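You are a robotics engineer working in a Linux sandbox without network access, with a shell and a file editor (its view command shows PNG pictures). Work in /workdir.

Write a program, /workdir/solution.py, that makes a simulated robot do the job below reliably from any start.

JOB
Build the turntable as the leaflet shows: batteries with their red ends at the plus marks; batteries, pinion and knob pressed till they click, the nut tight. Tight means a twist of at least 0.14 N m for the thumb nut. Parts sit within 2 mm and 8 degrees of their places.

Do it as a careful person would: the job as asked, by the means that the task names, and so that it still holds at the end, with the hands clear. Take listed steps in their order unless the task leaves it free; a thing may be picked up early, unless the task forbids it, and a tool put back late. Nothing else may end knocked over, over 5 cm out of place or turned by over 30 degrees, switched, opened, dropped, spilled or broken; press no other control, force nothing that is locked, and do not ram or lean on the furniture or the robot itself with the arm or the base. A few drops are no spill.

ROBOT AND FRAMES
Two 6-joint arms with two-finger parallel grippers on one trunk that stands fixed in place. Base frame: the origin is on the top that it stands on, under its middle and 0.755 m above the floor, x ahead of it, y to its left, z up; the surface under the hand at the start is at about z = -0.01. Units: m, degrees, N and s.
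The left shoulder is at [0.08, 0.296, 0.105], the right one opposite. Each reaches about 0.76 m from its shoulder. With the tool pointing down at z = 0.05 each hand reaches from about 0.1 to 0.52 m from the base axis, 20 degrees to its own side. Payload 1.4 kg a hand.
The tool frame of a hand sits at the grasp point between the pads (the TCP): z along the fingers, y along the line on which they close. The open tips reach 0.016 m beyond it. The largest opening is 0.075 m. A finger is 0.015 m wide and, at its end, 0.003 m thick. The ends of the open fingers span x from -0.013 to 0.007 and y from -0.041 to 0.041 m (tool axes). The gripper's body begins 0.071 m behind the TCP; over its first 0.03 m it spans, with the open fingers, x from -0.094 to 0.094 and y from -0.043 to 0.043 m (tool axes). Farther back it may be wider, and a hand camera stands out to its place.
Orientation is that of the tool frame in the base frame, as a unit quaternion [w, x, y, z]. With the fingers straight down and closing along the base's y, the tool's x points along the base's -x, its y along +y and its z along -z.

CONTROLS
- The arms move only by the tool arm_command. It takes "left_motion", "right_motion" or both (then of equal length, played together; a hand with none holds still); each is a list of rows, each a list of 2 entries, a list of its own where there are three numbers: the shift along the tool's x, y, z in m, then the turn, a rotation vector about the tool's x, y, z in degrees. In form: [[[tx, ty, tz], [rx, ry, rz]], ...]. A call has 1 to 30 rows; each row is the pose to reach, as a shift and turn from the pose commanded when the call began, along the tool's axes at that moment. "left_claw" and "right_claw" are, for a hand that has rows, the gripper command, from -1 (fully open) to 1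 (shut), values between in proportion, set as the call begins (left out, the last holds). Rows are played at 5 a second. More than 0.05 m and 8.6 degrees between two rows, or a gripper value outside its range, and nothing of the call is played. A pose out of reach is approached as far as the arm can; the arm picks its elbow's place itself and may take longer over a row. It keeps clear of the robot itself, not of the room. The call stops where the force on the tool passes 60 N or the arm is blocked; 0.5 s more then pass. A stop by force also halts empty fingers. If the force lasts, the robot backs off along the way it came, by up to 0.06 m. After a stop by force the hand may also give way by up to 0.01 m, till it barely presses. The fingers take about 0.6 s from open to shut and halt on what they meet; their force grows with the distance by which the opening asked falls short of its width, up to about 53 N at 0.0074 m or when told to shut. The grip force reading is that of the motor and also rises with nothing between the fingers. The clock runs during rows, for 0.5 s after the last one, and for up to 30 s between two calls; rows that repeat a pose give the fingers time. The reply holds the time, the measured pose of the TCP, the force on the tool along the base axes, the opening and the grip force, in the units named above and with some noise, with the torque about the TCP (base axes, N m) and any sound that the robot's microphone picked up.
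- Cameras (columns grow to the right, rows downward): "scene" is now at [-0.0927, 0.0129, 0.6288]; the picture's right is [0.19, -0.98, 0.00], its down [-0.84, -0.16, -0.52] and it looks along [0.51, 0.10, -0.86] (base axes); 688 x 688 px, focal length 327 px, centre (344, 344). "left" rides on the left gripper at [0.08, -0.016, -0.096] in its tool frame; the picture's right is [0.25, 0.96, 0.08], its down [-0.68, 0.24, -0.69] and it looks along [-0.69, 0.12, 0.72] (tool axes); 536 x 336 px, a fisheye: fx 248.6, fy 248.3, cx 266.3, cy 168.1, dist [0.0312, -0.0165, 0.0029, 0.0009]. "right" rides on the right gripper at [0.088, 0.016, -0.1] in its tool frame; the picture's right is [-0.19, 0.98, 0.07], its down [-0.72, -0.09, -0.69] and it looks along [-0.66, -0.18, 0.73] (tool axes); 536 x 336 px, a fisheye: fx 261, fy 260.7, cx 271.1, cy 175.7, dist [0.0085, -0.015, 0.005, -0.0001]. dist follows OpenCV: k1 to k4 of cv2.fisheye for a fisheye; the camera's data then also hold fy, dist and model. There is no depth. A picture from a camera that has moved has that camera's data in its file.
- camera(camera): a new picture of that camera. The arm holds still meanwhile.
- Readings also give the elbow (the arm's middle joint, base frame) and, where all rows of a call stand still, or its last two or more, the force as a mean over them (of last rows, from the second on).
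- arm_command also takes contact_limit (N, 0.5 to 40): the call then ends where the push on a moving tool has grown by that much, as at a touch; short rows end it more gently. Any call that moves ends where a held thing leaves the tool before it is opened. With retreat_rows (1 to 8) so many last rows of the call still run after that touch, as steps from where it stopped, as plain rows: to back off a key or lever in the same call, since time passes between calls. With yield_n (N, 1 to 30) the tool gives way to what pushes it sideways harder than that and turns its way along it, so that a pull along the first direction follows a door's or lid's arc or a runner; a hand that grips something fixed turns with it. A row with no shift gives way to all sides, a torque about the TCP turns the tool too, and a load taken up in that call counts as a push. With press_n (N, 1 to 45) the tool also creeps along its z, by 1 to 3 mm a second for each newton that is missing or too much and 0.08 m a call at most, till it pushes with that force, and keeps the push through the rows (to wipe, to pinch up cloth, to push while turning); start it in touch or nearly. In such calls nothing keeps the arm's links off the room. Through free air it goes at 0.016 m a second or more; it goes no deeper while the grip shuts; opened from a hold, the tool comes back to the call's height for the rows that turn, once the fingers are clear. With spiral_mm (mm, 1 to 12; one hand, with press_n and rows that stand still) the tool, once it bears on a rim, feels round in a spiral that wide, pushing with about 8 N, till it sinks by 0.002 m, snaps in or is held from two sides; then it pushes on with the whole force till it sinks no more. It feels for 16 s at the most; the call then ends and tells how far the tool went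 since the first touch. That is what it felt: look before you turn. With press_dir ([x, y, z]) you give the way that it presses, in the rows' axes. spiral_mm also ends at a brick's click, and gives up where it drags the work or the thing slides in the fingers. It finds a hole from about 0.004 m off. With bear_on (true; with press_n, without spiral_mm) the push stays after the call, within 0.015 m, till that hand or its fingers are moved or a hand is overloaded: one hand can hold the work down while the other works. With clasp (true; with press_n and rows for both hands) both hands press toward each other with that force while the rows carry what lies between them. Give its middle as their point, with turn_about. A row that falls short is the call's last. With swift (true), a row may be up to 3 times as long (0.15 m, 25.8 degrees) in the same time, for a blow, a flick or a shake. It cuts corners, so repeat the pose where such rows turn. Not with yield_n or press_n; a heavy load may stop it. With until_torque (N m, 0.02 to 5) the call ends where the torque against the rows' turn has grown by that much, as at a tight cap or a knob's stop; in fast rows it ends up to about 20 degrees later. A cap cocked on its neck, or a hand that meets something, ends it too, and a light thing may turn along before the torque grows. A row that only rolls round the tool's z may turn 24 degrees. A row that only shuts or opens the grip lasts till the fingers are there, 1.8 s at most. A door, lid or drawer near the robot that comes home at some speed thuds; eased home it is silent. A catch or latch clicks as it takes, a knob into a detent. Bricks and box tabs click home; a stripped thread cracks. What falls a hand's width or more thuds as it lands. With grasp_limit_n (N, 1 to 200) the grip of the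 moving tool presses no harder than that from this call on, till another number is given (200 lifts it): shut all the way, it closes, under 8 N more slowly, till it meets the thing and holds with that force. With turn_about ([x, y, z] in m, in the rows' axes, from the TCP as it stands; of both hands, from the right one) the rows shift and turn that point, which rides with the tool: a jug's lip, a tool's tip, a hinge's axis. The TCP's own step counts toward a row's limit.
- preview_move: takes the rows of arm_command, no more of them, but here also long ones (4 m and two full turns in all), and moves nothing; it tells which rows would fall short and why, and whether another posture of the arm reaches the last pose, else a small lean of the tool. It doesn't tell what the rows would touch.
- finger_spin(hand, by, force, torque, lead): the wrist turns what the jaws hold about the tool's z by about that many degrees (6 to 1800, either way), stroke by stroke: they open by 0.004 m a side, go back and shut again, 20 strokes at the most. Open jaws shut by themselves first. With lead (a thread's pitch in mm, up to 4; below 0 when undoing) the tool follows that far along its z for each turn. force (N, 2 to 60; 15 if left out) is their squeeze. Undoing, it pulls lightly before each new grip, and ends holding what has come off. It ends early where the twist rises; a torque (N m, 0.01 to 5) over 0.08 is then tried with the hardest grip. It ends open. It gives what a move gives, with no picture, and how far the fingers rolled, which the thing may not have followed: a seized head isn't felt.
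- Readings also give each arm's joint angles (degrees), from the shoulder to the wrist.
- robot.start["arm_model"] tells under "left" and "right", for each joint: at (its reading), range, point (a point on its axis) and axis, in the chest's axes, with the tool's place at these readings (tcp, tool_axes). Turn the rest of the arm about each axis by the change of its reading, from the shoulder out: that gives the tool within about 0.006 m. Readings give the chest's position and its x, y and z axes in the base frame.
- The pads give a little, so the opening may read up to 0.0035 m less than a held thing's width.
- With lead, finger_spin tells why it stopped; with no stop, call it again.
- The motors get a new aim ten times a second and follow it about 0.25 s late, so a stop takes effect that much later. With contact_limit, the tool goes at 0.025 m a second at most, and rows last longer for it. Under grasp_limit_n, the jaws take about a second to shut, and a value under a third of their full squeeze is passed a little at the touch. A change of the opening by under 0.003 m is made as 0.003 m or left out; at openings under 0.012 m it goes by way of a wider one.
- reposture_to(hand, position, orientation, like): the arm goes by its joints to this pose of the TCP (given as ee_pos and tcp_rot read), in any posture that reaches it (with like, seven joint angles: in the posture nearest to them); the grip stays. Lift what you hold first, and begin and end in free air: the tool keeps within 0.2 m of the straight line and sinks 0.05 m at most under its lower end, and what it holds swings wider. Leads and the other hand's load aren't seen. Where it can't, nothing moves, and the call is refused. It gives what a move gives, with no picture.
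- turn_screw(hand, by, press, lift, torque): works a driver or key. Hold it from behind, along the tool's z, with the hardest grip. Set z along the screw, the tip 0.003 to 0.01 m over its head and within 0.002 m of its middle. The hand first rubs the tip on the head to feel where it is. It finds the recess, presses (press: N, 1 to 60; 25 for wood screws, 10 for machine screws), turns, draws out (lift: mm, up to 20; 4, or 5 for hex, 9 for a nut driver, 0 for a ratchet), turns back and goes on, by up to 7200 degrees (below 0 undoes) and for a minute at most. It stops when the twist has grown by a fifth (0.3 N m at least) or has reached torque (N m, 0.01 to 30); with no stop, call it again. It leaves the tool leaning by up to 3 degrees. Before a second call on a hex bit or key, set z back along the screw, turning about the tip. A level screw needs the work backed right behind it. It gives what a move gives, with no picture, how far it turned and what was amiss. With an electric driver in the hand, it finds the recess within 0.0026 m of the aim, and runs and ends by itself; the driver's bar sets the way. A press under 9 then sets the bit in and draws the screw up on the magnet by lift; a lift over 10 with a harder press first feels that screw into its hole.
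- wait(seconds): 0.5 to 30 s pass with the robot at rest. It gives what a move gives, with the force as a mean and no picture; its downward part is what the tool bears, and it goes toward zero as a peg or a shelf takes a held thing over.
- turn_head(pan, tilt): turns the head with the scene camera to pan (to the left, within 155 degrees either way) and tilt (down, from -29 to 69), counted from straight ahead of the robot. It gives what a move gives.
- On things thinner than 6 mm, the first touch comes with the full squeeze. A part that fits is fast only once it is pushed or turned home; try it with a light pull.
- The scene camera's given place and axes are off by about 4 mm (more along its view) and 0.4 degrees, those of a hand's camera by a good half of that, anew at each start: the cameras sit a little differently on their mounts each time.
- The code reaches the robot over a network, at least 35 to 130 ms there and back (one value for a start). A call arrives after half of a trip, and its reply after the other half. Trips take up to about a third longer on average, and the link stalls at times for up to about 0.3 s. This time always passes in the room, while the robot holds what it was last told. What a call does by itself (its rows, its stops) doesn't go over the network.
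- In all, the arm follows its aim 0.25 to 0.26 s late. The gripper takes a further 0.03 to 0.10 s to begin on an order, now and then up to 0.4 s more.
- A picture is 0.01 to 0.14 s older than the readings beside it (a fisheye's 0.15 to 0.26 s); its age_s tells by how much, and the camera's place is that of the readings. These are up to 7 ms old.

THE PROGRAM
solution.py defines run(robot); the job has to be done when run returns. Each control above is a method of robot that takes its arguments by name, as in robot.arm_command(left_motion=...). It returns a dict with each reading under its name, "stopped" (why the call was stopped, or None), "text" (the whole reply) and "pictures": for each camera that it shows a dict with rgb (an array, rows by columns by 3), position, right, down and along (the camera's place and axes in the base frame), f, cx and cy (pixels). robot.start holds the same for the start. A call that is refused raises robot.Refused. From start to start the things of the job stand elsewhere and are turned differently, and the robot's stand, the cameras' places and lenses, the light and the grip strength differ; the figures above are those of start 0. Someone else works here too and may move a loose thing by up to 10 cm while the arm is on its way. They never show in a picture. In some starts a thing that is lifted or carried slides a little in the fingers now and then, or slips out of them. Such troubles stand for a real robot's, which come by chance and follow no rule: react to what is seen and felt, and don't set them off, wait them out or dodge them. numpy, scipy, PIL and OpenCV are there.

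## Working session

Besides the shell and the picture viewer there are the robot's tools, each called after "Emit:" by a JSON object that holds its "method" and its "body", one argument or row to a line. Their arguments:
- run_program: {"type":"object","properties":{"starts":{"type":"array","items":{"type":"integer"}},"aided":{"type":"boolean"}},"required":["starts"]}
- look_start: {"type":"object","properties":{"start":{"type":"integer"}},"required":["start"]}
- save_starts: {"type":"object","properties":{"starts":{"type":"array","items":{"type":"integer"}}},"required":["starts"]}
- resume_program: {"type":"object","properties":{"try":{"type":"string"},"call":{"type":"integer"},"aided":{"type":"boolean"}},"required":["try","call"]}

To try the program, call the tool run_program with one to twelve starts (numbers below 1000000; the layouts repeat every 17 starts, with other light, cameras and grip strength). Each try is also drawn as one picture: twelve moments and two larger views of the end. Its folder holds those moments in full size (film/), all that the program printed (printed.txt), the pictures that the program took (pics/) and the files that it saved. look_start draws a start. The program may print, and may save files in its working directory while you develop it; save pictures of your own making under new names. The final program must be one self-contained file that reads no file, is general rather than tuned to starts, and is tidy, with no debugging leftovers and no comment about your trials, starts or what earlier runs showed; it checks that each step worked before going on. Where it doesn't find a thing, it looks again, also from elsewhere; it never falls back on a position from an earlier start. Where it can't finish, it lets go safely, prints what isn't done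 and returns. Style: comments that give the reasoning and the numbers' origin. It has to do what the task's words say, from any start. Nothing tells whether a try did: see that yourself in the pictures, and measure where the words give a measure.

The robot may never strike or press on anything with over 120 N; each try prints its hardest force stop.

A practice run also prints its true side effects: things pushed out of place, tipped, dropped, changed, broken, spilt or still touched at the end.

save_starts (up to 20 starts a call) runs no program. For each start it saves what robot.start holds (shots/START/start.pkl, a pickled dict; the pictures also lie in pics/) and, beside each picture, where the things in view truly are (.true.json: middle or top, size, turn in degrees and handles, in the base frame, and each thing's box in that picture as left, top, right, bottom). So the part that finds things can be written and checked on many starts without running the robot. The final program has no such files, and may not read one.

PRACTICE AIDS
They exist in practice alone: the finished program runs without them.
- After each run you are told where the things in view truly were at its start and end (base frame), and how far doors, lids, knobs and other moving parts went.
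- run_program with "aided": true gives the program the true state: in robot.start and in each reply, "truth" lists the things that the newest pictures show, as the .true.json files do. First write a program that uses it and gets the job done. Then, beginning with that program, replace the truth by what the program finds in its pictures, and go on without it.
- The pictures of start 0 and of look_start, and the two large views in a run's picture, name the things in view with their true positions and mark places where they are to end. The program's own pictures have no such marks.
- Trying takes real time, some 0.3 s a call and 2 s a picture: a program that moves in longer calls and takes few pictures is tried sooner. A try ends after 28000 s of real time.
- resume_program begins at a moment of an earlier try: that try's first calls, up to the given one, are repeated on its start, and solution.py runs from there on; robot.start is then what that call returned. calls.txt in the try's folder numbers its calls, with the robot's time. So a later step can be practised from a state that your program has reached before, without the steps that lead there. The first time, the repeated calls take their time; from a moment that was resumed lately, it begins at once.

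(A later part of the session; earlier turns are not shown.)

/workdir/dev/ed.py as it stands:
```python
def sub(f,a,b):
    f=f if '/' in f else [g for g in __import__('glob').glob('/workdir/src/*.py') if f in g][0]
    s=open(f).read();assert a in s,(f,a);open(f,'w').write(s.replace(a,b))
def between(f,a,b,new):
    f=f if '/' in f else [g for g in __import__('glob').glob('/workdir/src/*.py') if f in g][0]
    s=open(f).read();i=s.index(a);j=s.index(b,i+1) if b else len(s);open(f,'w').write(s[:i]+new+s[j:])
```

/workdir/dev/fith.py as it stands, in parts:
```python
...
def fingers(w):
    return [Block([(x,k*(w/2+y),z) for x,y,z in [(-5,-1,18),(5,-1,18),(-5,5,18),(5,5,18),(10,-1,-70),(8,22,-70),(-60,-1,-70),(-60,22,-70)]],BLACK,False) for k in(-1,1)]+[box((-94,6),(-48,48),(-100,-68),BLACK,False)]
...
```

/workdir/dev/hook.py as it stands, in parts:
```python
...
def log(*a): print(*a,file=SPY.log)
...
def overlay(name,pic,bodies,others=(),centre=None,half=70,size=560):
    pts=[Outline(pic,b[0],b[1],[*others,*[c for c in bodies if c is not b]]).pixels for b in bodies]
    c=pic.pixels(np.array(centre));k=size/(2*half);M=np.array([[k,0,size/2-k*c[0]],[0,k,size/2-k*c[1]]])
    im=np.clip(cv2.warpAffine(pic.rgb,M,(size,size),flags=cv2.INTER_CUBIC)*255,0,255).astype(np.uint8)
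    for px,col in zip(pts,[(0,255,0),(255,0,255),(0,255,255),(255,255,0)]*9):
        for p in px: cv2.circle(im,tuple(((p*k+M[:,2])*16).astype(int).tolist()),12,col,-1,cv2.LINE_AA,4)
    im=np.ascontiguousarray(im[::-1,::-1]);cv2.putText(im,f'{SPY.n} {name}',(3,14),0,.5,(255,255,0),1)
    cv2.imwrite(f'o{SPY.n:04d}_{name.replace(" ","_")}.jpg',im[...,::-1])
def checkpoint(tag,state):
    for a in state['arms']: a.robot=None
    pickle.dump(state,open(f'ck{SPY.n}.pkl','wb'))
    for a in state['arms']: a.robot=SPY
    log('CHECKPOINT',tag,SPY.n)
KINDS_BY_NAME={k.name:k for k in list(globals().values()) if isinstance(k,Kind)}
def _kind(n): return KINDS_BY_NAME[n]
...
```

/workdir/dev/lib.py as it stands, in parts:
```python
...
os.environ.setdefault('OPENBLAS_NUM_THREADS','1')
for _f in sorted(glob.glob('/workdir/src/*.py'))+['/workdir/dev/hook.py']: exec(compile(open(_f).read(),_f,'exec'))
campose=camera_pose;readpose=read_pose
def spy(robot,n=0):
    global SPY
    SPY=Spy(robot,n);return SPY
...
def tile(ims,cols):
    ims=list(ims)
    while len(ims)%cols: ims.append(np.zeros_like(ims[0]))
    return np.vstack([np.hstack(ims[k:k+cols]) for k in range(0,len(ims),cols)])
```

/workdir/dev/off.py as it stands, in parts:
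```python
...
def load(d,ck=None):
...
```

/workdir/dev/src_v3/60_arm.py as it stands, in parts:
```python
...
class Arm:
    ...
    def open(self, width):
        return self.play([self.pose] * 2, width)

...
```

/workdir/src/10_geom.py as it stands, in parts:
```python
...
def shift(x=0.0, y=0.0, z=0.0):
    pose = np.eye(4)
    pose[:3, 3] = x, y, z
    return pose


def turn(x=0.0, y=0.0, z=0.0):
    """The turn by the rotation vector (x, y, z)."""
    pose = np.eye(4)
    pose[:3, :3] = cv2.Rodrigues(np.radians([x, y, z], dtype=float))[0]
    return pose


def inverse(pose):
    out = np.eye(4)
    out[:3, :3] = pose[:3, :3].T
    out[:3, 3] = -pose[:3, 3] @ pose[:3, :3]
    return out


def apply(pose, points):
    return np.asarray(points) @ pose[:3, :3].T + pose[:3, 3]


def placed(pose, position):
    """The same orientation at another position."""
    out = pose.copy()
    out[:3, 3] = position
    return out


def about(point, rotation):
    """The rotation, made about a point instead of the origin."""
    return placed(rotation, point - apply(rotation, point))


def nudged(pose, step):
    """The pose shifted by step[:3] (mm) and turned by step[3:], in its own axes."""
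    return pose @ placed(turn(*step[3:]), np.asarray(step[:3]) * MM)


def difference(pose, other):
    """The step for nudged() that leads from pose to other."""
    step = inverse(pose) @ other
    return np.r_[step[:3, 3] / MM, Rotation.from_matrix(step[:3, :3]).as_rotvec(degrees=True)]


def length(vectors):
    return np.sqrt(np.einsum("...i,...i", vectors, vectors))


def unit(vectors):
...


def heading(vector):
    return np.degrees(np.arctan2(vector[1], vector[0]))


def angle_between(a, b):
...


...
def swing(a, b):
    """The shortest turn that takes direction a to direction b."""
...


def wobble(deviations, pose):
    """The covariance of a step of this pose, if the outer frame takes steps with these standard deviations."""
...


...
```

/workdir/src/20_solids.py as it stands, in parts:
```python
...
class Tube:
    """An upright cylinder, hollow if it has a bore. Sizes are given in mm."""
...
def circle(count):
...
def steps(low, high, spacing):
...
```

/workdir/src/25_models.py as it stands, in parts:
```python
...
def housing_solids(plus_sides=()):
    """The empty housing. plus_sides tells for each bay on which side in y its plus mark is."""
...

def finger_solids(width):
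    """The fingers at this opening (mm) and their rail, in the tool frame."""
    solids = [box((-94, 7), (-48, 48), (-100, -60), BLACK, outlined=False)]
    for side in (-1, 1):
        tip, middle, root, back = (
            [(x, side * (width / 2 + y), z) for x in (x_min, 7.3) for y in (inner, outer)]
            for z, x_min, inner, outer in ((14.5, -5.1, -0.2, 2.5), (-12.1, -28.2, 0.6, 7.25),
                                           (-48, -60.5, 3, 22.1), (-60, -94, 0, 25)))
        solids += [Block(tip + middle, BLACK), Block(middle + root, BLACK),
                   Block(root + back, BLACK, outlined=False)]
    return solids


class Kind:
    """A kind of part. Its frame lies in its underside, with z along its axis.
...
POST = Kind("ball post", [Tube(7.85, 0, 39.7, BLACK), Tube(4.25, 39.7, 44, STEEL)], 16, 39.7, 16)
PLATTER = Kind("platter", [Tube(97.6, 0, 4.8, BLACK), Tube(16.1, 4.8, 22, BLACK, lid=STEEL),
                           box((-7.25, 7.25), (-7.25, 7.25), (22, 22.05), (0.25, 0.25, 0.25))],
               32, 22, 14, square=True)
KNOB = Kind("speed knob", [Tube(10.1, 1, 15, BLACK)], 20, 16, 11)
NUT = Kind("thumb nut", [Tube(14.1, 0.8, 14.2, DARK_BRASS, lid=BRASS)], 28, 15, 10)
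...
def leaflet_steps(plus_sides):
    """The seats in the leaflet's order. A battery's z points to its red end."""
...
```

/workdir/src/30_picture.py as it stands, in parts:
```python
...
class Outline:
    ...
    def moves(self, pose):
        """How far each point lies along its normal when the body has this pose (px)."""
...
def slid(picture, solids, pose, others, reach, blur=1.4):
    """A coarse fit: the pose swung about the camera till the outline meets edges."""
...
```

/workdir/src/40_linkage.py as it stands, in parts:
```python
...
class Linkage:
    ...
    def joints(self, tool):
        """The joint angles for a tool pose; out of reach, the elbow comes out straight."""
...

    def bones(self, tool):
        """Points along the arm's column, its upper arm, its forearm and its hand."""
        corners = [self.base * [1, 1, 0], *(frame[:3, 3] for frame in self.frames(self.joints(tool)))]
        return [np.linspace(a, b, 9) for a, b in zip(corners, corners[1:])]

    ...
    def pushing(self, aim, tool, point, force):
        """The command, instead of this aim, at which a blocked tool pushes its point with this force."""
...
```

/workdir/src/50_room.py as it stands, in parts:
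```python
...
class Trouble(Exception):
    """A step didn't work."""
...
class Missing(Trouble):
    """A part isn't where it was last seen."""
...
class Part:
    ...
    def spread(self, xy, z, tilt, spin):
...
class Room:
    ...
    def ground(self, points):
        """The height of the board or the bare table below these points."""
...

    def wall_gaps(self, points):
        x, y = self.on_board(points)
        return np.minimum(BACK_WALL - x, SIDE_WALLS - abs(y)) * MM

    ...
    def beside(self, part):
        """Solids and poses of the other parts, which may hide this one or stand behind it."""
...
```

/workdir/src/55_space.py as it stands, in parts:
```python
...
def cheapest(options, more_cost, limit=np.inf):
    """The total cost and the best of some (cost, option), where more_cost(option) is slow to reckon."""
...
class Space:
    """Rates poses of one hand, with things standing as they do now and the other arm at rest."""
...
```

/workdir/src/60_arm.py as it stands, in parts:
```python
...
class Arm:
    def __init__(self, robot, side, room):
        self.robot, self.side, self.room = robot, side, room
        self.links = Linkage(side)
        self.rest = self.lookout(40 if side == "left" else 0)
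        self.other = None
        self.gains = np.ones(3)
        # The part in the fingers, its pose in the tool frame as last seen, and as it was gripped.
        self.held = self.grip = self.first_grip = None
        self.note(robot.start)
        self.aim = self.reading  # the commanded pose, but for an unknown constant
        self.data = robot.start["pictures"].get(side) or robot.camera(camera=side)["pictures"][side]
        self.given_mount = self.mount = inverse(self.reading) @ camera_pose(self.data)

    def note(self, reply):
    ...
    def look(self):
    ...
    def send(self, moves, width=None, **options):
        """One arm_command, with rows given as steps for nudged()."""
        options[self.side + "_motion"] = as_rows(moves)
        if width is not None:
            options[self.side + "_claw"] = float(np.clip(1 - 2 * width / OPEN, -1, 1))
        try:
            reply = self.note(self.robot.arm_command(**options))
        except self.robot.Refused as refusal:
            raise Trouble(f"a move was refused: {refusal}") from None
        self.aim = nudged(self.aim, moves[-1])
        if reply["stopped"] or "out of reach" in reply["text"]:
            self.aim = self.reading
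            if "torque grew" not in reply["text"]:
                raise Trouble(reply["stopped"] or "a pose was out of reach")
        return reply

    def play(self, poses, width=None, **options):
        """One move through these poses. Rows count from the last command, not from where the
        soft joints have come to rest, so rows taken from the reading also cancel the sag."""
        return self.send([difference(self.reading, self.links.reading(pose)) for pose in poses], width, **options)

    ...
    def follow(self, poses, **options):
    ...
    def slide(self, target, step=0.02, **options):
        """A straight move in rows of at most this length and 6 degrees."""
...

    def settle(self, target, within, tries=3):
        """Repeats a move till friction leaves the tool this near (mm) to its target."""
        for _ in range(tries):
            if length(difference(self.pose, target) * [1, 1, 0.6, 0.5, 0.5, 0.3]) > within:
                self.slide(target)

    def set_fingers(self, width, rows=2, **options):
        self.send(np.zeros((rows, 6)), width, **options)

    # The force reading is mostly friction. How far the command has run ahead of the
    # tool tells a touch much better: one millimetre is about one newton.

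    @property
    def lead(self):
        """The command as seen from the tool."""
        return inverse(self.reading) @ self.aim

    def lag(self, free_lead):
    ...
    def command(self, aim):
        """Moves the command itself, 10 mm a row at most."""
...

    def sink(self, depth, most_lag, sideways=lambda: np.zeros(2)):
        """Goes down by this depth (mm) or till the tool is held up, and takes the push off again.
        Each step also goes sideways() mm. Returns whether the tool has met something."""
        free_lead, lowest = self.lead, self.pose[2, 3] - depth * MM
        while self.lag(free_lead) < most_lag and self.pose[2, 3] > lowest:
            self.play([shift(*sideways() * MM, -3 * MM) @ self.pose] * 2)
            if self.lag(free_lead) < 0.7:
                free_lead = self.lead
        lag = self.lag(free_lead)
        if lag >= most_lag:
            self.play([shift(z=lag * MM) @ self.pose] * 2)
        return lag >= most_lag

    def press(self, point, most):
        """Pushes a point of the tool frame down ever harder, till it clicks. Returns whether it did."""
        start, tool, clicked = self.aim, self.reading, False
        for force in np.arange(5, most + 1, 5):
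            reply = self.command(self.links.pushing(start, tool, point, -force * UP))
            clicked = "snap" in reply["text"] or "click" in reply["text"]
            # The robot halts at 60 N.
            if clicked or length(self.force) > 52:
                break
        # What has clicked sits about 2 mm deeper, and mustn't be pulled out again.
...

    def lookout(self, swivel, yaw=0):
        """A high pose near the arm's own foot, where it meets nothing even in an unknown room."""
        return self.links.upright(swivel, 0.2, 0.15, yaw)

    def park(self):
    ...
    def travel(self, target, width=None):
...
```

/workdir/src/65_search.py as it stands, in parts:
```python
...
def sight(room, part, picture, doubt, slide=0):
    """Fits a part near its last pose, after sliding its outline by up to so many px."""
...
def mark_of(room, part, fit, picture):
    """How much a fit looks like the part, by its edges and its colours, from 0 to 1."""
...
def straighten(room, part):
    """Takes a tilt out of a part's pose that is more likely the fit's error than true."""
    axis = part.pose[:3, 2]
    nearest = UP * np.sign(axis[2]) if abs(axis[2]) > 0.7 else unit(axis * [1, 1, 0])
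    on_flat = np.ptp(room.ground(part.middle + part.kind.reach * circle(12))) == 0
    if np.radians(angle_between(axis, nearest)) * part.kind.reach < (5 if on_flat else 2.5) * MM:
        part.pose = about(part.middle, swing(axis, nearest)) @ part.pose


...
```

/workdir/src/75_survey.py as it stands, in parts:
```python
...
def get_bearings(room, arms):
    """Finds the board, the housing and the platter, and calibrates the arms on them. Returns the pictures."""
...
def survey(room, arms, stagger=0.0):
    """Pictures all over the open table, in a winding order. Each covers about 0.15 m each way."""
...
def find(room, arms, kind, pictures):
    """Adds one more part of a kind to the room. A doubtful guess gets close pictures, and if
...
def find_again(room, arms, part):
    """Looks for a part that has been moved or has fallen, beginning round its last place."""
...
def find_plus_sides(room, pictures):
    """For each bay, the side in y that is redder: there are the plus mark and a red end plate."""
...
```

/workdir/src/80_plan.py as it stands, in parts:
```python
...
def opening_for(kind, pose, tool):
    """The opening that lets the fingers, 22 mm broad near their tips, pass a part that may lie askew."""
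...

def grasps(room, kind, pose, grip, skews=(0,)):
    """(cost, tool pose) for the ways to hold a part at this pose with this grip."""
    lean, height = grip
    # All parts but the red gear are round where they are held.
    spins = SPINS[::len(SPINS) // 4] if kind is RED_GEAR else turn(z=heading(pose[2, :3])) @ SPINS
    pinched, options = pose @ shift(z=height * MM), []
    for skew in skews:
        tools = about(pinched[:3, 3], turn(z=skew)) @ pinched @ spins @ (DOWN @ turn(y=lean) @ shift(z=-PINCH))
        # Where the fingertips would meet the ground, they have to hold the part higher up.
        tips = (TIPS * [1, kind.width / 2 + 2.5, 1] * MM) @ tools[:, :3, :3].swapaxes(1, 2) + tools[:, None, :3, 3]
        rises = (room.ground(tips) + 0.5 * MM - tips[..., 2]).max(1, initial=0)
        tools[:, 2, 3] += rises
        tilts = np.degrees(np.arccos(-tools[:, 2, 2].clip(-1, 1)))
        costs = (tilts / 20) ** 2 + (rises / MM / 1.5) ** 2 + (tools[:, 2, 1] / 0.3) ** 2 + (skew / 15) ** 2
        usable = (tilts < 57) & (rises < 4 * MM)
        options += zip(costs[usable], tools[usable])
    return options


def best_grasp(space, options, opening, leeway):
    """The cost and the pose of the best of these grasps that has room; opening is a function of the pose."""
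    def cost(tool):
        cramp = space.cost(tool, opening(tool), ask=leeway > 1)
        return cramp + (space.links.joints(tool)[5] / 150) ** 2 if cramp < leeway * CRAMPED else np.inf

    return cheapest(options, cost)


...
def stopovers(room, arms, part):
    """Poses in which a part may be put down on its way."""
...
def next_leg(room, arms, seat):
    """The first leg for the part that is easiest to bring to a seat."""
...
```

```bash
cd /workdir; cp -r src dev/src_v4; python - <<'E'
import sys;sys.path.insert(0,'/workdir/dev')
from ed import *
between('60_','        try:\n            reply = self.note(self.robot.arm_command','    def play','''        expected = nudged(self.reading, moves[-1])
        try:
            reply = self.note(self.robot.arm_command(**options))
        except self.robot.Refused as refusal:
            raise Trouble(f"a move was refused: {refusal}") from None
        self.aim = self.reading if reply["stopped"] else nudged(self.aim, moves[-1])
        self.clicked |= "snap" in reply["text"] or "click" in reply["text"]
        if reply["stopped"] and "torque grew" not in reply["stopped"]:
            raise Trouble(reply["stopped"])
        if "out of reach" in reply["text"] and length(difference(expected, self.reading)) > 15:
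            raise Trouble("a pose was out of reach")
        return reply

''')
sub('60_','''        self.held = self.grip = self.first_grip = None
''','''        self.held = self.grip = self.first_grip = None
        self.clicked = False
''')
sub('60_','''    def settle(''','''    def lift(self, height):
        self.slide(shift(z=height * MM) @ self.pose)

    def settle(''')
sub('60_','''    # The force reading is mostly''','''    def holds(self, kind):
        """Whether the opening is that of such a part; the pads give by up to 3.5 mm."""
        return -4.5 < self.width - kind.width < 2

    # The force reading is mostly''')
between('60_','    def sink(','    def lookout','''    def sink(self, depth, most_lag, sideways=lambda: np.zeros(2)):
        """Goes down by this depth (mm) or till the tool is held up, and returns the lag.
        Each step also goes sideways() mm."""
        free_lead, lowest = self.lead, self.pose[2, 3] - depth * MM
        while self.lag(free_lead) < most_lag and self.pose[2, 3] > lowest:
            self.play([shift(*sideways() * MM, -2.5 * MM) @ self.pose] * 2)
            if self.lag(free_lead) < 0.6:
                free_lead = self.lead
        return self.lag(free_lead)

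    def press(self, point, least, most):
        """Pushes a point of the tool frame down with the least force, and ever harder till it has clicked."""
        start, tool = self.aim, self.reading
        for force in np.arange(5, most + 1, 5):
            self.command(self.links.pushing(start, tool, point, -force * UP))
            # The robot halts at 60 N.
            if (self.clicked and force >= least) or length(self.force) > 52:
                break
        # What has clicked sits about 2 mm deeper, and mustn't be pulled out again.
        self.command(shift(z=-2 * MM * self.clicked) @ start)

''')
between('80_','def grasps(','def best_grasp','''def spins_of(kind, pose):
    """Turns about a part's axis that make no odds to the fingers. All but the red gear are round where they are held."""
    return SPINS[::len(SPINS) // 4] if kind is RED_GEAR else turn(z=heading(pose[2, :3])) @ SPINS


def rated(room, kind, tools):
    """(cost, tool pose) for those of some poses in which a hand can hold such a part near the ground."""
    # Where the fingertips would meet the ground, they have to hold the part higher up.
    tips = (TIPS * [1, kind.width / 2 + 2.5, 1] * MM) @ tools[:, :3, :3].swapaxes(1, 2) + tools[:, None, :3, 3]
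    rises = (room.ground(tips) + 0.5 * MM - tips[..., 2]).max(1, initial=0)
    tools[:, 2, 3] += rises
    tilts = np.degrees(np.arccos(-tools[:, 2, 2].clip(-1, 1)))
    costs = (tilts / 20) ** 2 + (rises / MM / 1.5) ** 2 + (tools[:, 2, 1] / 0.3) ** 2
    usable = (tilts < 57) & (rises < 4 * MM)
    return list(zip(costs[usable], tools[usable]))


def grasps(room, kind, pose, grip, skews):
    """(cost, tool pose) for the ways to hold a part at this pose with this grip."""
    lean, height = grip
    pinched = pose @ shift(z=height * MM)
    tools = pinched @ spins_of(kind, pose) @ (DOWN @ turn(y=lean) @ shift(z=-PINCH))
    return [(cost + (skew / 15) ** 2, tool) for skew in skews
            for cost, tool in rated(room, kind, about(pinched[:3, 3], turn(z=skew)) @ tools)]


''')
sub('50_','''    def wall_gaps(''','''    def is_flat_under(self, part):
        return np.ptp(self.ground(part.middle + part.kind.reach * circle(12))) == 0

    def wall_gaps(''')
sub('65_','''    on_flat = np.ptp(room.ground(part.middle + part.kind.reach * circle(12))) == 0
    if np.radians(angle_between(axis, nearest)) * part.kind.reach < (5 if on_flat else 2.5) * MM:''','''    if np.radians(angle_between(axis, nearest)) * part.kind.reach < (5 if room.is_flat_under(part) else 2.5) * MM:''')
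E
cat > src/85_handle.py <<'E'


# ----------------------------------------------------------------------------
# Picking parts up and putting them down.
# ----------------------------------------------------------------------------

def see_loose(room, part, picture, doubt, slide):
    """Corrects a part's pose by a picture, and returns the doubt that is left."""
    fit = sight(room, part, picture, doubt, slide)
    mark = mark_of(room, part, fit, picture)
    log('loose', part.kind.name, (fit.pose[:3, 3] - part.pose[:3, 3]) * 1e3, difference(part.pose, fit.pose)[3:], round(fit.support, 2), fit.count, 'mark', round(mark, 2)); show('loose', room, part, fit.pose, picture)
    if mark < 0.33:
        raise Missing(part)
    part.pose = fit.pose
    # From one place of the arm to the next, its errors change a little.
    return fit.doubt + part.spread(0.5, 0.5, 0.2, 1)


def see_load(arm, picture):
    """Corrects the held part's pose in the fingers. Along the line of sight one picture tells
    little, so the part is taken to be about as it was gripped, unless it has plainly slid."""
    def fit_round(grip, deviations, slide):
        arm.held.pose = arm.pose @ grip
        return sight(arm.room, arm.held, picture, wobble(deviations, shift(z=-PINCH) @ grip), slide)

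    fit = fit_round(arm.first_grip, [1.5, 0.7, 0.5, 0.5, 1, 0.5], 0)
    if fit.support < 0.75:
        moved = max((fit_round(arm.grip, [3, 0.7, 4, 0.5, 8, 0.5], slide) for slide in (0, 18)),
                    key=lambda each: each.support)
        log('slid?', round(moved.support, 2), moved.count, difference(fit.pose, moved.pose))
        if moved.support > fit.support + 0.2:
            fit, arm.first_grip = moved, inverse(arm.pose) @ moved.pose
    arm.held.pose, arm.grip = fit.pose, inverse(arm.pose) @ fit.pose
    log('load', arm.held.kind.name, arm.grip[:3, 3] * 1e3, arm.grip[:3, 2], difference(arm.first_grip, arm.grip), round(fit.support, 2), fit.count); show('load', arm.room, arm.held, fit.pose, picture)


def gripped(kind, pose):
    """How a part at this pose in the tool frame comes to lie between the pads as they close."""
    axis = pose[:3, 2]
    pose = about(PINCH * UP, swing(axis, axis * [1, 0, 1])) @ pose
    if kind is not PLATTER:
        pose = pose @ turn(z=heading(pose[1, :3]) - 90)
    return shift(y=-pose[1, 3]) @ pose


def pick_up(arm, part, tool):
    room, kind = arm.room, part.kind
    hold, opening = inverse(part.pose) @ tool, opening_for(kind, part.pose, tool)

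    def above(height):
        return shift(z=height * MM) @ part.pose @ hold

    # A view from the side and one from straight above cross at the part, and so give its height.
    space = Space(arm)
    _, aside = cheapest([(height / 60 + 0.05 / abs(y), above(height) @ shift(y=y))
                         for height in (60, 80) for y in (-0.05, 0.05, -0.03, 0.03)],
                        lambda view: space.cost(view, opening, enough=0.02), CRAMPED)
    arm.travel(above(70) if aside is None else aside, opening)
    doubt = see_loose(room, part, arm.look(), part.spread(6, 2, 1 if room.is_flat_under(part) else 5, 5), 20)
    arm.travel(above(40))
    doubt = see_loose(room, part, arm.look(), doubt, 6)
    arm.settle(above(10 + kind.depth / 2), 1)
    arm.settle(above(0), 0.8)
    part.pose = sight(room, part, arm.look(), doubt).pose
    log('at grasp', difference(above(0), arm.pose)); truth_of(room, part)
    arm.set_fingers(0, rows=5)
    if not arm.holds(kind):
        arm.set_fingers(opening)
        raise Missing(part)
    arm.held = part
    arm.grip = arm.first_grip = gripped(kind, inverse(arm.pose) @ part.pose)
    arm.lift(50)
    see_load(arm, arm.look())


def best_release(arm, poses, spare, preference=lambda tool: 0):
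    """Of some poses for the held part, the one that leaves the hand the most room."""
    kind = arm.held.kind
    options = [(cost + preference(tool), tool) for cost, tool in rated(arm.room, kind, poses @ inverse(arm.grip))]
    cost, tool = best_grasp(Space(arm), options, lambda _: kind.width + spare, leeway=3)
    if tool is None:
        raise Trouble(f"the hand has no room to let go of the {kind.name}")
    log('release', round(cost, 1), arm.links.joints(tool))
    return tool @ arm.grip


def let_go(arm, spare):
    part, arm.held = arm.held, None
    arm.set_fingers(part.kind.width + spare, rows=3)
    arm.lift(45)


def put_down(arm, stops):
    """Sets the held part on the table, at one of these poses."""
    part = arm.held
    pose = best_release(arm, np.vstack([stop @ spins_of(part.kind, stop) for stop in stops]), SPARE)
    arm.travel(shift(z=0.05) @ pose @ inverse(arm.grip))
    see_load(arm, arm.look())
    for height in (25, 10):
        arm.slide(shift(z=height * MM) @ pose @ inverse(arm.grip))
    # A hand that still presses would jump down as it opens.
    arm.lift(arm.sink(25, 2))
    log('down', (part.pose[:3, 3] - pose[:3, 3]) * 1e3)
    part.pose = placed(pose, np.r_[part.pose[:2, 3], pose[2, 3]])
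    let_go(arm, SPARE)
    see_loose(arm.room, part, arm.look(), part.spread(5, 2, 1, 5), 12)
    truth_of(arm.room, part)
E
cat > src/90_assemble.py <<'E'


# ----------------------------------------------------------------------------
# Building parts in.
# ----------------------------------------------------------------------------

# Friction leaves the tool up to 2 mm off its command, depending on the way it came. Coming the
# same way each time makes that error the same, so it can be taken out. Rows: mm up and sideways.
STROKE = ((10, 0), (16, 0), (17, 4), (14, 2), (11, 0), (8, 0), (5, 0), (2.5, 0), (0, 0), (0, 0))
AIMS = np.mgrid[-4:4.1:0.25, -4:4.1:0.25].transpose(1, 2, 0)  # mm round where a seat is seen
PITCH = 1 * MM  # of the spindle's thread
TIGHT = 0.3  # N m: the 0.14 that is asked for, and twice the wrist's friction on top


def see_housing(room, picture, slide=0):
    """Corrects the housing's pose, if the picture shows it well enough. Returns whether it does."""
    doubt = spread(15, 3, 0.5, 5) if slide else spread(2, 2, 0.4, 0.4)
    before = room.housing.pose
    room.housing.pose = placed(turn(z=heading(before[:3, 0])), before[:3, 3])
    fit = sight(room, room.housing, picture, doubt, slide)
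    seen = fit.support > 0.55 and fit.count > 40
    log('housing', difference(before, fit.pose), round(fit.support, 2), fit.count)
    room.place(room.housing, fit.pose if seen else before)
    return seen


class Fitting:
    """The work on one part, from when it is held over the housing till it sits."""

    def __init__(self, arm, seat):
        self.arm, self.seat, self.room, self.part = arm, seat, arm.room, arm.held
        poses = self.room.housing.pose @ seat.pose @ spins_of(None, seat.pose)
        if seat.kind is PLATTER:
            # Its square hole has to meet the red gear's square.
            gear, = (part for part in self.room.parts if part.kind is RED_GEAR)
            poses = placed(gear.pose, poses[0, :3, 3]) @ spins_of(RED_GEAR, gear.pose)
        # The nut is brought with the wrist turned back, ready to run it on.
        pose = best_release(arm, poses, SPARE_AT_SEAT,
                            lambda tool: (seat.kind is NUT) * ((arm.links.joints(tool)[5] - 90) / 50) ** 2)
        self.target = placed(inverse(self.room.housing.pose) @ pose, seat.pose[:3, 3])

    def tool_at(self, height):
        """The tool's pose when the part's foot is this high (mm) in the housing, right over its seat."""
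        return (self.room.housing.pose @ shift(z=(height - self.seat.place[2]) * MM) @ self.target
                @ inverse(self.arm.grip))

    def offset(self, height):
        """How far (mm) the part's foot is from that place, along the base's axes."""
        place = apply(self.room.housing.pose, np.r_[self.seat.place[:2], height] * MM)
        return (apply(self.part.pose, self.seat.foot) - place) / MM

    def measure(self):
        """Sees the part and the housing in one picture, so that the arm's errors drop out."""
        picture = self.arm.look()
        see_housing(self.room, picture)
        see_load(self.arm, picture)
        return picture

    def arrive(self):
        """Comes in higher than the spindle, and makes sure that the housing is still there."""
        height = max(95, self.seat.approach + 22)
        self.arm.travel(self.tool_at(height))
        picture = self.arm.look()
        see_load(self.arm, picture)
        if not (see_housing(self.room, picture) or see_housing(self.room, picture, slide=30)):
            raise Missing(self.room.housing)
        self.arm.settle(self.tool_at(height), 3)

    def stroke(self, move):
        end = shift(*move * MM) @ self.arm.pose
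        sideways = unit(np.cross(UP, end[:3, 3] - self.arm.links.base))
        self.arm.play([shift(*(up * UP + aside * sideways) * MM) @ end for up, aside in STROKE])

    def enter(self, entry):
        """Pecks lightly at the likeliest places, till the part sinks below this height."""
        arm, depth = self.arm, min(4, (entry - self.seat.place[2]) / 2)
        arm.settle(self.tool_at(entry + 17), 1.2)
        self.stroke(-self.offset(entry + 4))
        self.measure()
        log('PECK hover', self.offset(entry))
        aim, move, belief = np.zeros(2), -self.offset(entry - 2), 1 / (1 + length(AIMS) ** 2) ** 2
        for _ in range(20):
            self.stroke(move)
            lag = arm.sink(self.offset(entry - depth - 1)[2], 1.7)
            sight_line = unit(self.part.middle - self.measure().eye)
            height = self.offset(entry)[2]
            log('PECK', aim, self.offset(entry), round(lag, 1), arm.force); truth_of(self.room, self.part)
            if height < -depth or arm.clicked:
                return arm.lift(lag) if lag > 1 else None
            if lag >= 1.7:
                # It rests on the rim, whose height is known: that tells how far from the camera it is.
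                self.part.pose = shift(*np.clip(-height, -2, 2) * MM * sight_line / sight_line[2]) @ self.part.pose
                arm.grip = arm.first_grip = inverse(arm.pose) @ self.part.pose
                belief *= 1 - 0.7 * np.exp(-2 * length(AIMS - self.offset(entry)[:2]) ** 2)
            last, aim = aim, AIMS.reshape(-1, 2)[cv2.GaussianBlur(belief, (0, 0), 2).argmax()]
            # Landings scatter by a millimetre, so only part of each miss is made good.
            move = np.r_[aim - last + 0.6 * (last - self.offset(entry)[:2]), lag]
        raise Trouble(f"the {self.part.kind.name} doesn't find its seat")

    def wiggle(self, twist):
        """Goes once round a small circle, twisting to and fro, to get the part past a step or teeth."""
        start, foot = self.arm.pose, apply(self.part.pose, self.seat.foot)
        self.arm.play([shift(*3 * MM * point) @ about(foot, turn(z=twist * point[1])) @ start
                       for point in np.tile(circle(8), (2, 1))] + [start] * 2)

    def lower(self):
        """Lets the part slide down to its seat, and presses it home."""
        arm, seat = self.arm, self.seat
        height = seat.place[2]
        for _ in range(3):
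            lag = arm.sink(self.offset(height - 4)[2], 3, lambda: -0.5 * self.offset(height)[:2])
            self.measure()
            log('LOWER', self.offset(height), round(lag, 1), arm.force); truth_of(self.room, self.part)
            if seat.clicks or self.offset(height)[2] < 2.5:
                break
            self.wiggle(8)
        arm.lift(lag)
        if seat.clicks or seat.kind in (MOTOR, POST):
            arm.press(apply(arm.grip, seat.foot), 15, 70 if seat.clicks else 10)
            log('PRESS', arm.clicked)
        if seat.clicks and not arm.clicked:
            raise Trouble(f"the {seat.kind.name} doesn't click")

    def check(self):
        """Looks whether the part, let go of, sits where it should."""
        room, part, picture = self.room, self.part, self.arm.look()
        see_housing(room, picture)
        part.pose = room.housing.pose @ self.target
        fit = sight(room, part, picture, part.spread(0.5, 5, 2, 3), slide=10)
        part.pose = fit.pose
        log('SEAT', part.kind.name, self.offset(self.seat.place[2]), difference(room.housing.pose @ self.target, fit.pose)[3:], round(fit.support, 2), fit.count); truth_of(room, part); show('seat', room, part, fit.pose, picture)
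        if fit.support < 0.35:
            raise Missing(part)
        if self.offset(self.seat.place[2])[2] > 2.5:
            raise Trouble(f"the {part.kind.name} sits too high")
        part.seat = self.target @ turn(z=difference(room.housing.pose @ self.target, fit.pose)[5])
        room.place(room.housing, room.housing.pose)

    def turn_nut(self, angle):
        """Turns the held nut clockwise. The light grip slips before the thread could strip.
        Returns whether the nut has come to bear."""
        arm, start, centre = self.arm, self.arm.pose, self.room.housing.pose[:3, 3]
        arm.set_fingers(0, rows=4, grasp_limit_n=15)
        rows = [about(centre, turn(z=-step)) @ shift(z=-PITCH * step / 360) @ start for step in steps(0, angle, 8)[1:]]
        return bool(arm.play(rows, until_torque=0.12)["stopped"])

    def tighten(self):
        """Twists the nut in small steps with the hardest grip. Returns whether it is tight."""
        arm, centre = self.arm, self.room.housing.pose[:3, 3]
        arm.set_fingers(0, rows=3, grasp_limit_n=200)
        twists = [0]
        while len(twists) < 16 and min(twists[-2:]) < TIGHT:
            # The last step is repeated in place, so that one noisy reading doesn't end it.
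            arm.play([about(centre, turn(z=-0.7 * (twists[-1] < TIGHT))) @ arm.pose] * 3)
            twists.append(arm.moment[2])
        log('TIGHT', twists)
        return min(twists[-2:]) >= TIGHT

    def screw_down(self):
        arm, housing = self.arm, self.room.housing
        arm.sink(3, 2)
        # With the fingertips at this height the nut is well held, from the thread's top to its end.
        upright = placed(DOWN, apply(housing.pose, (self.seat.place[2] + 7 + 16) * MM * UP))
        space = Space(arm)
        holds = sorted((tool for tool in (placed(spin @ DOWN, upright[:3, 3]) for spin in SPINS)
                        if space.cost(tool, 40) < 3), key=lambda tool: arm.links.joints(tool)[5])
        first, last = inverse(housing.pose) @ holds[-1], holds[0]
        for _ in range(24):
            # 12 degrees are kept for tightening, and a call has 30 rows.
            angle = np.clip((heading(arm.pose[:3, 0]) - heading(last[:3, 0]) + 10) % 360 - 22, 8, 240)
            bears = self.turn_nut(angle)
            log('NUT', round(angle), bears, arm.moment); arm.look(); truth_of(self.room, self.part)
            if bears and self.tighten():
                return
            arm.held = None
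            arm.set_fingers(40, grasp_limit_n=200)
            back = (heading((housing.pose @ first)[:3, 0]) - heading(arm.pose[:3, 0]) + 30) % 360 - 30
            arm.follow([housing.pose @ turn(z=-step) @ first for step in steps(0, max(back, 1), 8)[::-1]])
            see_housing(self.room, arm.look())
            arm.settle(housing.pose @ first, 1)
        raise Trouble("the nut doesn't get tight")

    def build_in(self):
        self.arrive()
        self.arm.clicked = False
        for entry in sorted({self.seat.approach, self.seat.entry}, reverse=True):
            self.enter(entry)
        if self.seat.kind is NUT:
            self.screw_down()
        else:
            self.lower()
        self.arm.held = self.part
        let_go(self.arm, SPARE_AT_SEAT)
        self.check()
E
cat > src/95_run.py <<'E'


# ----------------------------------------------------------------------------
# The job.
# ----------------------------------------------------------------------------

# Parts of plain colours are looked for first, so that the dull ones aren't mistaken for them.
KIT = (RED_GEAR, BLUE_GEAR, YELLOW_GEAR, *[BATTERY] * 3, *[POST] * 4, KNOB, NUT, MOTOR, PINION)


class Job:
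    def __init__(self, robot):
        self.room = Room()
        self.arms = left, right = [Arm(robot, side, self.room) for side in ("left", "right")]
        left.other, right.other = right, left
        self.seats = leaflet_steps((1, 1, 1))  # those still to fill
        self.lost = []

    def prepare(self):
        room, arms = self.room, self.arms
        pictures = get_bearings(room, arms)
        arms.sort(key=lambda arm: length(arm.links.base - room.housing.middle))
        pictures += survey(room, arms)
        plus_sides = find_plus_sides(room, pictures)
        room.housing.kind = Kind("housing", housing_solids(plus_sides), square=True)
        self.seats = leaflet_steps(plus_sides)
        for kind in KIT:
            find(room, arms, kind, pictures)

    def free_hands(self):
        """After trouble: draws the hands back, and puts down what they still hold."""
        for arm in self.arms:
            if arm.pose[2, 3] < 0.125:
                arm.lift(40)
            if arm.held:
                arm.set_fingers(0, rows=3, grasp_limit_n=200)
                if arm.holds(arm.held.kind):
                    put_down(arm, stopovers(self.room, self.arms, arm.held))
                else:
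                    self.lost.append(arm.held)
                    arm.held = None

    def carry(self, seat):
        """Brings a part one leg nearer to its seat. Returns whether it sits."""
        leg = next_leg(self.room, self.arms, seat)
        pick_up(leg.arm, leg.part, leg.tool)
        if leg.stop is None:
            Fitting(leg.arm, seat).build_in()
        else:
            put_down(leg.arm, [leg.stop])
        return leg.stop is None

    def fill(self, seat):
        troubled = False
        for _ in range(12):
            try:
                if troubled:
                    self.free_hands()
                while self.lost:
                    find_again(self.room, self.arms, self.lost.pop())
                troubled = False
                checkpoint(seat.kind.name, self)
                if self.carry(seat):
                    return
            except Trouble as trouble:
                print(f"Trying again, as {trouble}.")
                log('TROUBLE', trouble); on_trouble()
                troubled = True
                if isinstance(trouble, Missing):
                    self.lost.append(trouble.part)
        raise Trouble(f"the {seat.kind.name} doesn't get into its place")

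    def build(self):
        while self.seats:
            self.fill(self.seats[0])
            self.seats.pop(0)


def run(robot):
    job = Job(robot)
    try:
        job.prepare()
        job.build()
        print("The turntable is built.")
    except Trouble as trouble:
        print(f"Stopped, as {trouble}. Not built in:", ", ".join(seat.kind.name for seat in job.seats))
        with contextlib.suppress(Trouble):
            job.free_hands()
    for arm in job.arms:
        with contextlib.suppress(Trouble):
            arm.park()
E
python - <<'E'
s=open('/workdir/dev/hook.py').read()
i=s.index('def checkpoint');j=s.index('KINDS_BY_NAME')
s=s[:i]+'''def checkpoint(tag,job):
    for a in job.arms: a.robot=None
    pickle.dump(job,open(f'ck{SPY.n}.pkl','wb'))
    for a in job.arms: a.robot=SPY
    log('CHECKPOINT',tag,SPY.n,'t',SPY.t,'cpu',round(time.process_time()),time.strftime('%H:%M:%S'))
    if len(job.seats)<=OPT.get('left',-1): raise Halt('enough')
OPT={}
class Halt(Exception): pass
def on_trouble():
    OPT['troubles']=OPT.get('troubles',99)-1
    if OPT['troubles']<0: raise Halt('troubles')
def show(name,room,part,pose,pic):
    h=room.housing
    overlay(name+' '+part.kind.name,pic,[(part.kind.solids,pose)]+([(h.kind.solids,h.pose)] if length(pose[:2,3]-h.pose[:2,3])<.14 else []),[pic.hand,*[b for b in room.beside(part) if b[0] is not h.kind.solids]],apply(pose,part.kind.middle),240 if part.kind is PLATTER else 70)
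def truth_of(room,part):
    c=[t for t in SPY.truth or [] if t['name']==part.kind.name]
    if c:
        t=min(c,key=lambda t:length(t['centre']-part.middle));h=[t for t in SPY.truth if t['name']=='turntable housing'];rel=''
        if h and length(np.array(t['centre'][:2])-h[0]['centre'][:2])<.15:
            y=heading(room.housing.pose[:3,0]);rel=apply(inverse(shift(*h[0]['centre'][:2],h[0]['foot_top_z'][0])@turn(z=y)),[*t['centre'][:2],t['foot_top_z'][0]])*1e3
        log('TRUTH',t['name'],t['centre'],t['yaw'],t['tilt'],'belief-true',((part.middle-t['centre'])*1e3).round(1),'foot in housing',rel)
def dev_run(robot,ck=None,**opt):
    import traceback
    OPT.update(opt)
    try:
        if ck:
            r=spy(robot,int(ck.split('ck')[-1][:-4]));job=pickle.load(open('/workdir/runs/'+ck,'rb'))
            for a in job.arms: a.robot=r;a.note(r.start)
            if 'fix' in opt: opt['fix'](job)
        else:
            job=Job(spy(robot));job.prepare()
        job.build();log('BUILT');print('built')
        for a in job.arms: a.park()
    except Exception as e:
        log(traceback.format_exc());print('ended',repr(e))
'''+s[j:]
open('/workdir/dev/hook.py','w').write(s)
E
cat > solution.py <<'E'
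import sys;sys.path.insert(0,'/workdir/dev')
import lib
def run(robot): lib.dev_run(robot,troubles=3)
E
python -c "
import sys;sys.path.insert(0,'/workdir/dev')
import lib"; python -m pyflakes --version; cat src/*.py > /tmp/all.py; python -m pyflakes /tmp/all.py | grep -v "'log'" | head
```

```text
python3.13: No module named pyflakes
python3.13: No module named pyflakes
```

```bash
cd /workdir; python - <<'E'
import sys;sys.path.insert(0,'/workdir/dev')
from ed import *
between('90_','    def screw_down','    def build_in','''    def screw_down(self):
        arm, links = self.arm, self.arm.links

        def hold(yaw):
            # Fingertips 7 mm above the nut's seat hold it well from the thread's top to its end.
            return placed(turn(z=yaw) @ DOWN, apply(self.room.housing.pose, (self.seat.place + 23 * UP) * MM))

        space = Space(arm)
        yaws = [links.yaw(hold(yaw)) for yaw in range(0, 360, 6) if space.cost(hold(yaw), 40) < 3]
        arm.sink(3, 2)
        for _ in range(24):
            # 12 degrees are kept for tightening, and a call has 30 rows.
            bears = self.turn_nut(np.clip(links.yaw(arm.pose) - min(yaws) - 12, 8, 240))
            log('NUT', min(yaws), max(yaws), bears, arm.moment)
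            if bears and self.tighten():
                return
            arm.held = None
            arm.set_fingers(40, grasp_limit_n=200)
            arm.follow([hold(yaw) for yaw in np.linspace(links.yaw(arm.pose), max(yaws), 34)])
            see_housing(self.room, arm.look()); truth_of(self.room, self.part)
            arm.settle(hold(max(yaws)), 1)
        raise Trouble("the nut doesn't get tight")

''')
sub('40_','    def bones(','''    def yaw(self, tool):
        """The heading of an upright hand, counted on beyond half a turn."""
        return self.joints(tool)[[0, 5]].sum()

    def bones(''')
sub('25_','''def finger_solids(''','''def platter_solids(z=0.0):
    return [Tube(97.6, z, z + 4.8, BLACK), Tube(16.1, z + 4.8, z + 22, BLACK, lid=STEEL)]


def finger_solids(''')
between('25_','PLATTER = Kind','KNOB = Kind','''PLATTER = Kind("platter", [*platter_solids(), box((-7.25, 7.25), (-7.25, 7.25), (22, 22.05), (0.25, 0.25, 0.25))],
               32, 22, 14, square=True)
''')
sub('95_','''            self.fill(self.seats[0])
            self.seats.pop(0)
''','''            self.fill(self.seats[0])
            seat = self.seats.pop(0)
            if seat.kind is PLATTER:
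                # From now on it hides most of the housing, so its edges have to stand in.
                housing = self.room.housing
                housing.kind = Kind("housing", housing.kind.solids + platter_solids(seat.place[2]), square=True)
                self.room.parts = [part for part in self.room.parts if part.kind is not PLATTER]
''')
E
python -c "
import sys;sys.path.insert(0,'/workdir/dev')
import lib"
```

```text
(no output)
```

Emit:
{"method": "run_program", "body": {
  "starts": [15,1],
  "aided": true
}}

```text
start 15: the simulator could not run this start; take another

start 1: the simulator could not run this start; take another
```

```bash
cd /workdir; ls runs | tail -4; for d in runs/032*; do echo $d; ls $d | head -20; tail -5 $d/log.txt | cut -c1-300; cat $d/printed.txt; done
```

```text
030_start7
031_start12
032_start1
032_start15
runs/032_start1
log.txt
pics
printed.txt
shots.pk
solution.py
  #125 camera left
way 1 23
  #126 t233.1 l 23 [ -7.1 127.    4.7] {'claw': -1.0} -> [227.4 319.4 121.3] F [1.5, 0.5, 1.5] w 75.0 0.0  
  #127 camera left
way 1 15
runs/032_start15
log.txt
pics
printed.txt
shots.pk
solution.py
way 1 40
  #98 t214.7 l 30 [ 271.  -227.3   -6.3] {'claw': -1.0} -> [143.1  82.6 153.2] F [-1.8, 2.1, -0.5] w 75.0 0.2  
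  #99 t217.3 l 10 [  19.  -218.8   39.8] {'claw': -1.0} -> [ 122.4 -140.2  132.1] F [0.4, 0.0, 0.7] w 75.0 0.1  
  #100 camera left
way 1 40
```

```bash
cd /workdir; for d in runs/032*; do ls -l --time-style=full-iso $d; ls -l --time-style=full-iso $d/pics | tail -2; done; for d in runs/030*; do echo $d $(ls $d | tr '\n' ' '); done; free -m; ps aux | grep -c python
```

```text
total 31900
-rw-r--r-- 1 agent agent    15270 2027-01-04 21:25:00.842572113 +0000 log.txt
drwxr-xr-x 2 agent agent     4096 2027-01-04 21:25:00.215219410 +0000 pics
-rw-r--r-- 1 agent agent        0 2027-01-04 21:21:54.058565286 +0000 printed.txt
-rw-r--r-- 1 agent agent 32640289 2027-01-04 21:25:00.254572092 +0000 shots.pk
-rw-r--r-- 1 agent agent      102 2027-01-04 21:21:53.724397536 +0000 solution.py
-rw-r--r-- 1 agent agent    276 1970-01-01 00:00:00.000000000 +0000 153_left.json
-rw-r--r-- 1 agent agent 256700 1970-01-01 00:00:00.000000000 +0000 153_left.png
total 24464
-rw-r--r-- 1 agent agent    13432 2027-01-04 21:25:03.366572205 +0000 log.txt
drwxr-xr-x 2 agent agent     4096 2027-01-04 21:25:00.936182207 +0000 pics
-rw-r--r-- 1 agent agent        0 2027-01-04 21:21:53.672990409 +0000 printed.txt
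-rw-r--r-- 1 agent agent 25023413 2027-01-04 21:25:00.942572117 +0000 shots.pk
-rw-r--r-- 1 agent agent      102 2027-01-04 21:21:53.323942560 +0000 solution.py
-rw-r--r-- 1 agent agent    275 1970-01-01 00:00:00.000000000 +0000 123_left.json
-rw-r--r-- 1 agent agent 227978 1970-01-01 00:00:00.000000000 +0000 123_left.png
runs/030_start12 calls.txt ck77.pkl ck999.pkl film film.png log.txt pics printed.txt shots.pk solution.py
runs/030_start15 calls.txt ck130.pkl ck77.pkl ck999.pkl film film.png log.txt pics printed.txt shots.pk solution.py
runs/030_start18 calls.txt ck130.pkl ck77.pkl ck999.pkl film film.png log.txt pics printed.txt shots.pk solution.py
runs/030_start20 calls.txt ck130.pkl ck77.pkl ck999.pkl film film.png log.txt pics printed.txt shots.pk solution.py
runs/030_start23 calls.txt ck77.pkl ck999.pkl film film.png log.txt pics printed.txt shots.pk solution.py
runs/030_start26 calls.txt ck128.pkl ck77.pkl ck999.pkl film film.png log.txt pics printed.txt shots.pk solution.py
runs/030_start34 calls.txt ck128.pkl ck77.pkl ck999.pkl film film.png log.txt pics printed.txt shots.pk solution.py
runs/030_start4 calls.txt film film.png log.txt pics printed.txt shots.pk solution.py
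runs/030_start47 calls.txt ck130.pkl ck77.pkl ck999.pkl film film.png log.txt pics printed.txt shots.pk solution.py
runs/030_start7 calls.txt film film.png log.txt pics printed.txt shots.pk solution.py
               total        used        free      shared  buff/cache   available
Mem:            3984         340        3582          13         286        3644
Swap:              0           0           0
2
```

Emit:
{"method": "run_program", "body": {
  "starts": [15,1],
  "aided": true
}}

```text
start 15: the program ran to its end; ended at 365 s after 151 calls; force stops 0; side effects: none; picture: runs/033_start15/film.png
truly, at the start (base frame, m): motor middle [0.298, 0.035, 0.01], turned 68.0 degrees; blue gear middle [0.072, 0.583, 0.001], turned -70.0 degrees; yellow gear middle [0.236, 0.394, 0.01], turned 74.0 degrees; red gear middle [0.243, 0.458, 0.012], turned 129.0 degrees; ball post middle [0.182, 0.376, 0.026], turned 33.0 degrees; ball post middle [0.16, 0.412, 0.026], turned 126.0 degrees; ball post middle [0.149, 0.451, 0.026], turned 88.0 degrees; ball post middle [0.221, 0.578, 0.026], turned 123.0 degrees; platter middle [0.421, -0.283, 0.014], turned 73.0 degrees; pinion middle [0.188, -0.034, 0.0], turned -94.0 degrees; battery middle [0.459, 0.073, 0.01], turned -25.0 degrees; battery middle [0.162, 0.053, 0.001], turned -78.0 degrees; battery middle [0.378, 0.009, 0.001], turned -6.0 degrees; thumb nut middle [0.22, -0.346, 0.011], turned -86.0 degrees; speed knob middle [0.251, 0.029, 0.002], turned 50.0 degrees; turntable leaflet middle [0.384, 0.547, 0.136], turned -86.0 degrees
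truly, at the end (base frame, m): motor middle [0.298, 0.035, 0.01], turned 68.0 degrees; blue gear middle [0.072, 0.583, 0.001], turned -70.0 degrees; yellow gear middle [0.236, 0.394, 0.01], turned 74.0 degrees; red gear middle [0.243, 0.458, 0.012], turned 129.0 degrees; ball post middle [0.182, 0.376, 0.026], turned 33.0 degrees; ball post middle [0.16, 0.412, 0.026], turned 126.0 degrees; ball post middle [0.149, 0.451, 0.026], turned 88.0 degrees; ball post middle [0.221, 0.578, 0.026], turned 123.0 degrees; platter middle [0.421, -0.283, 0.014], turned 73.0 degrees; pinion middle [0.188, -0.034, 0.0], turned -94.0 degrees; battery middle [0.459, 0.073, 0.01], turned -25.0 degrees; battery middle [0.162, 0.053, 0.001], turned -78.0 degrees; battery middle [0.378, 0.009, 0.001], turned -6.0 degrees; thumb nut middle [0.22, -0.346, 0.011], turned -86.0 degrees; speed knob middle [0.251, 0.029, 0.002], turned 50.0 degrees; pair of orange shorts middle [0.03, 0.96, 0.193], its own corners (two of the hem, then the upper outer ends) [[-0.013, 0.968, 0.161], [-0.002, 0.849, 0.161], [0.107, 0.845, 0.164], [0.125, 0.987, 0.162]], the middle of its top edge [0.056, 0.884, 0.161], 18% lying open
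Trying again, as there is no free way for the hand.
Trying again, as there is no free way for the hand.
Trying again, as there is no free way for the hand.
Trying again, as there is no free way for the hand.
ended Halt('troubles')

start 1: the program ran to its end; ended at 307 s after 147 calls; force stops 0; side effects: none; picture: runs/033_start1/film.png
truly, at the start (base frame, m): motor middle [0.222, -0.169, 0.017], turned -23.0 degrees; blue gear middle [0.302, 0.289, 0.008], turned 42.0 degrees; yellow gear middle [0.295, 0.52, 0.008], turned 59.0 degrees; red gear middle [0.312, 0.416, 0.01], turned 83.0 degrees; ball post middle [0.241, 0.299, 0.024], turned -21.0 degrees; ball post middle [0.234, 0.343, 0.024], turned 42.0 degrees; ball post middle [0.211, 0.423, 0.024], turned -79.0 degrees; ball post middle [0.16, 0.507, 0.015], turned 77.0 degrees; platter middle [0.431, -0.347, 0.012], turned 42.0 degrees; pinion middle [0.35, -0.031, -0.002], turned 134.0 degrees; battery middle [0.303, -0.424, 0.008], turned 150.0 degrees; battery middle [0.207, -0.356, 0.008], turned -78.0 degrees; battery middle [0.377, -0.17, 0.008], turned -55.0 degrees; thumb nut middle [0.284, -0.314, 0.009], turned 37.0 degrees; speed knob middle [0.247, -0.445, 0.009], turned -131.0 degrees; turntable housing middle [0.33, 0.136, 0.044], turned -90.0 degrees
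truly, at the end (base frame, m): motor middle [0.222, -0.169, 0.017], turned -23.0 degrees; blue gear middle [0.302, 0.289, 0.008], turned 42.0 degrees; yellow gear middle [0.295, 0.52, 0.008], turned 59.0 degrees; red gear middle [0.312, 0.416, 0.01], turned 83.0 degrees; ball post middle [0.241, 0.299, 0.024], turned -21.0 degrees; ball post middle [0.234, 0.343, 0.024], turned 42.0 degrees; ball post middle [0.211, 0.423, 0.024], turned -79.0 degrees; ball post middle [0.16, 0.507, 0.015], turned 77.0 degrees; platter middle [0.431, -0.347, 0.012], turned 42.0 degrees; pinion middle [0.35, -0.031, -0.002], turned 134.0 degrees; battery middle [0.303, -0.424, 0.008], turned 150.0 degrees; battery middle [0.207, -0.356, 0.008], turned -78.0 degrees; battery middle [0.377, -0.17, 0.008], turned -55.0 degrees; thumb nut middle [0.284, -0.314, 0.009], turned 37.0 degrees; speed knob middle [0.247, -0.445, 0.009], turned -131.0 degrees
ended Trouble('a pose was out of reach')
```

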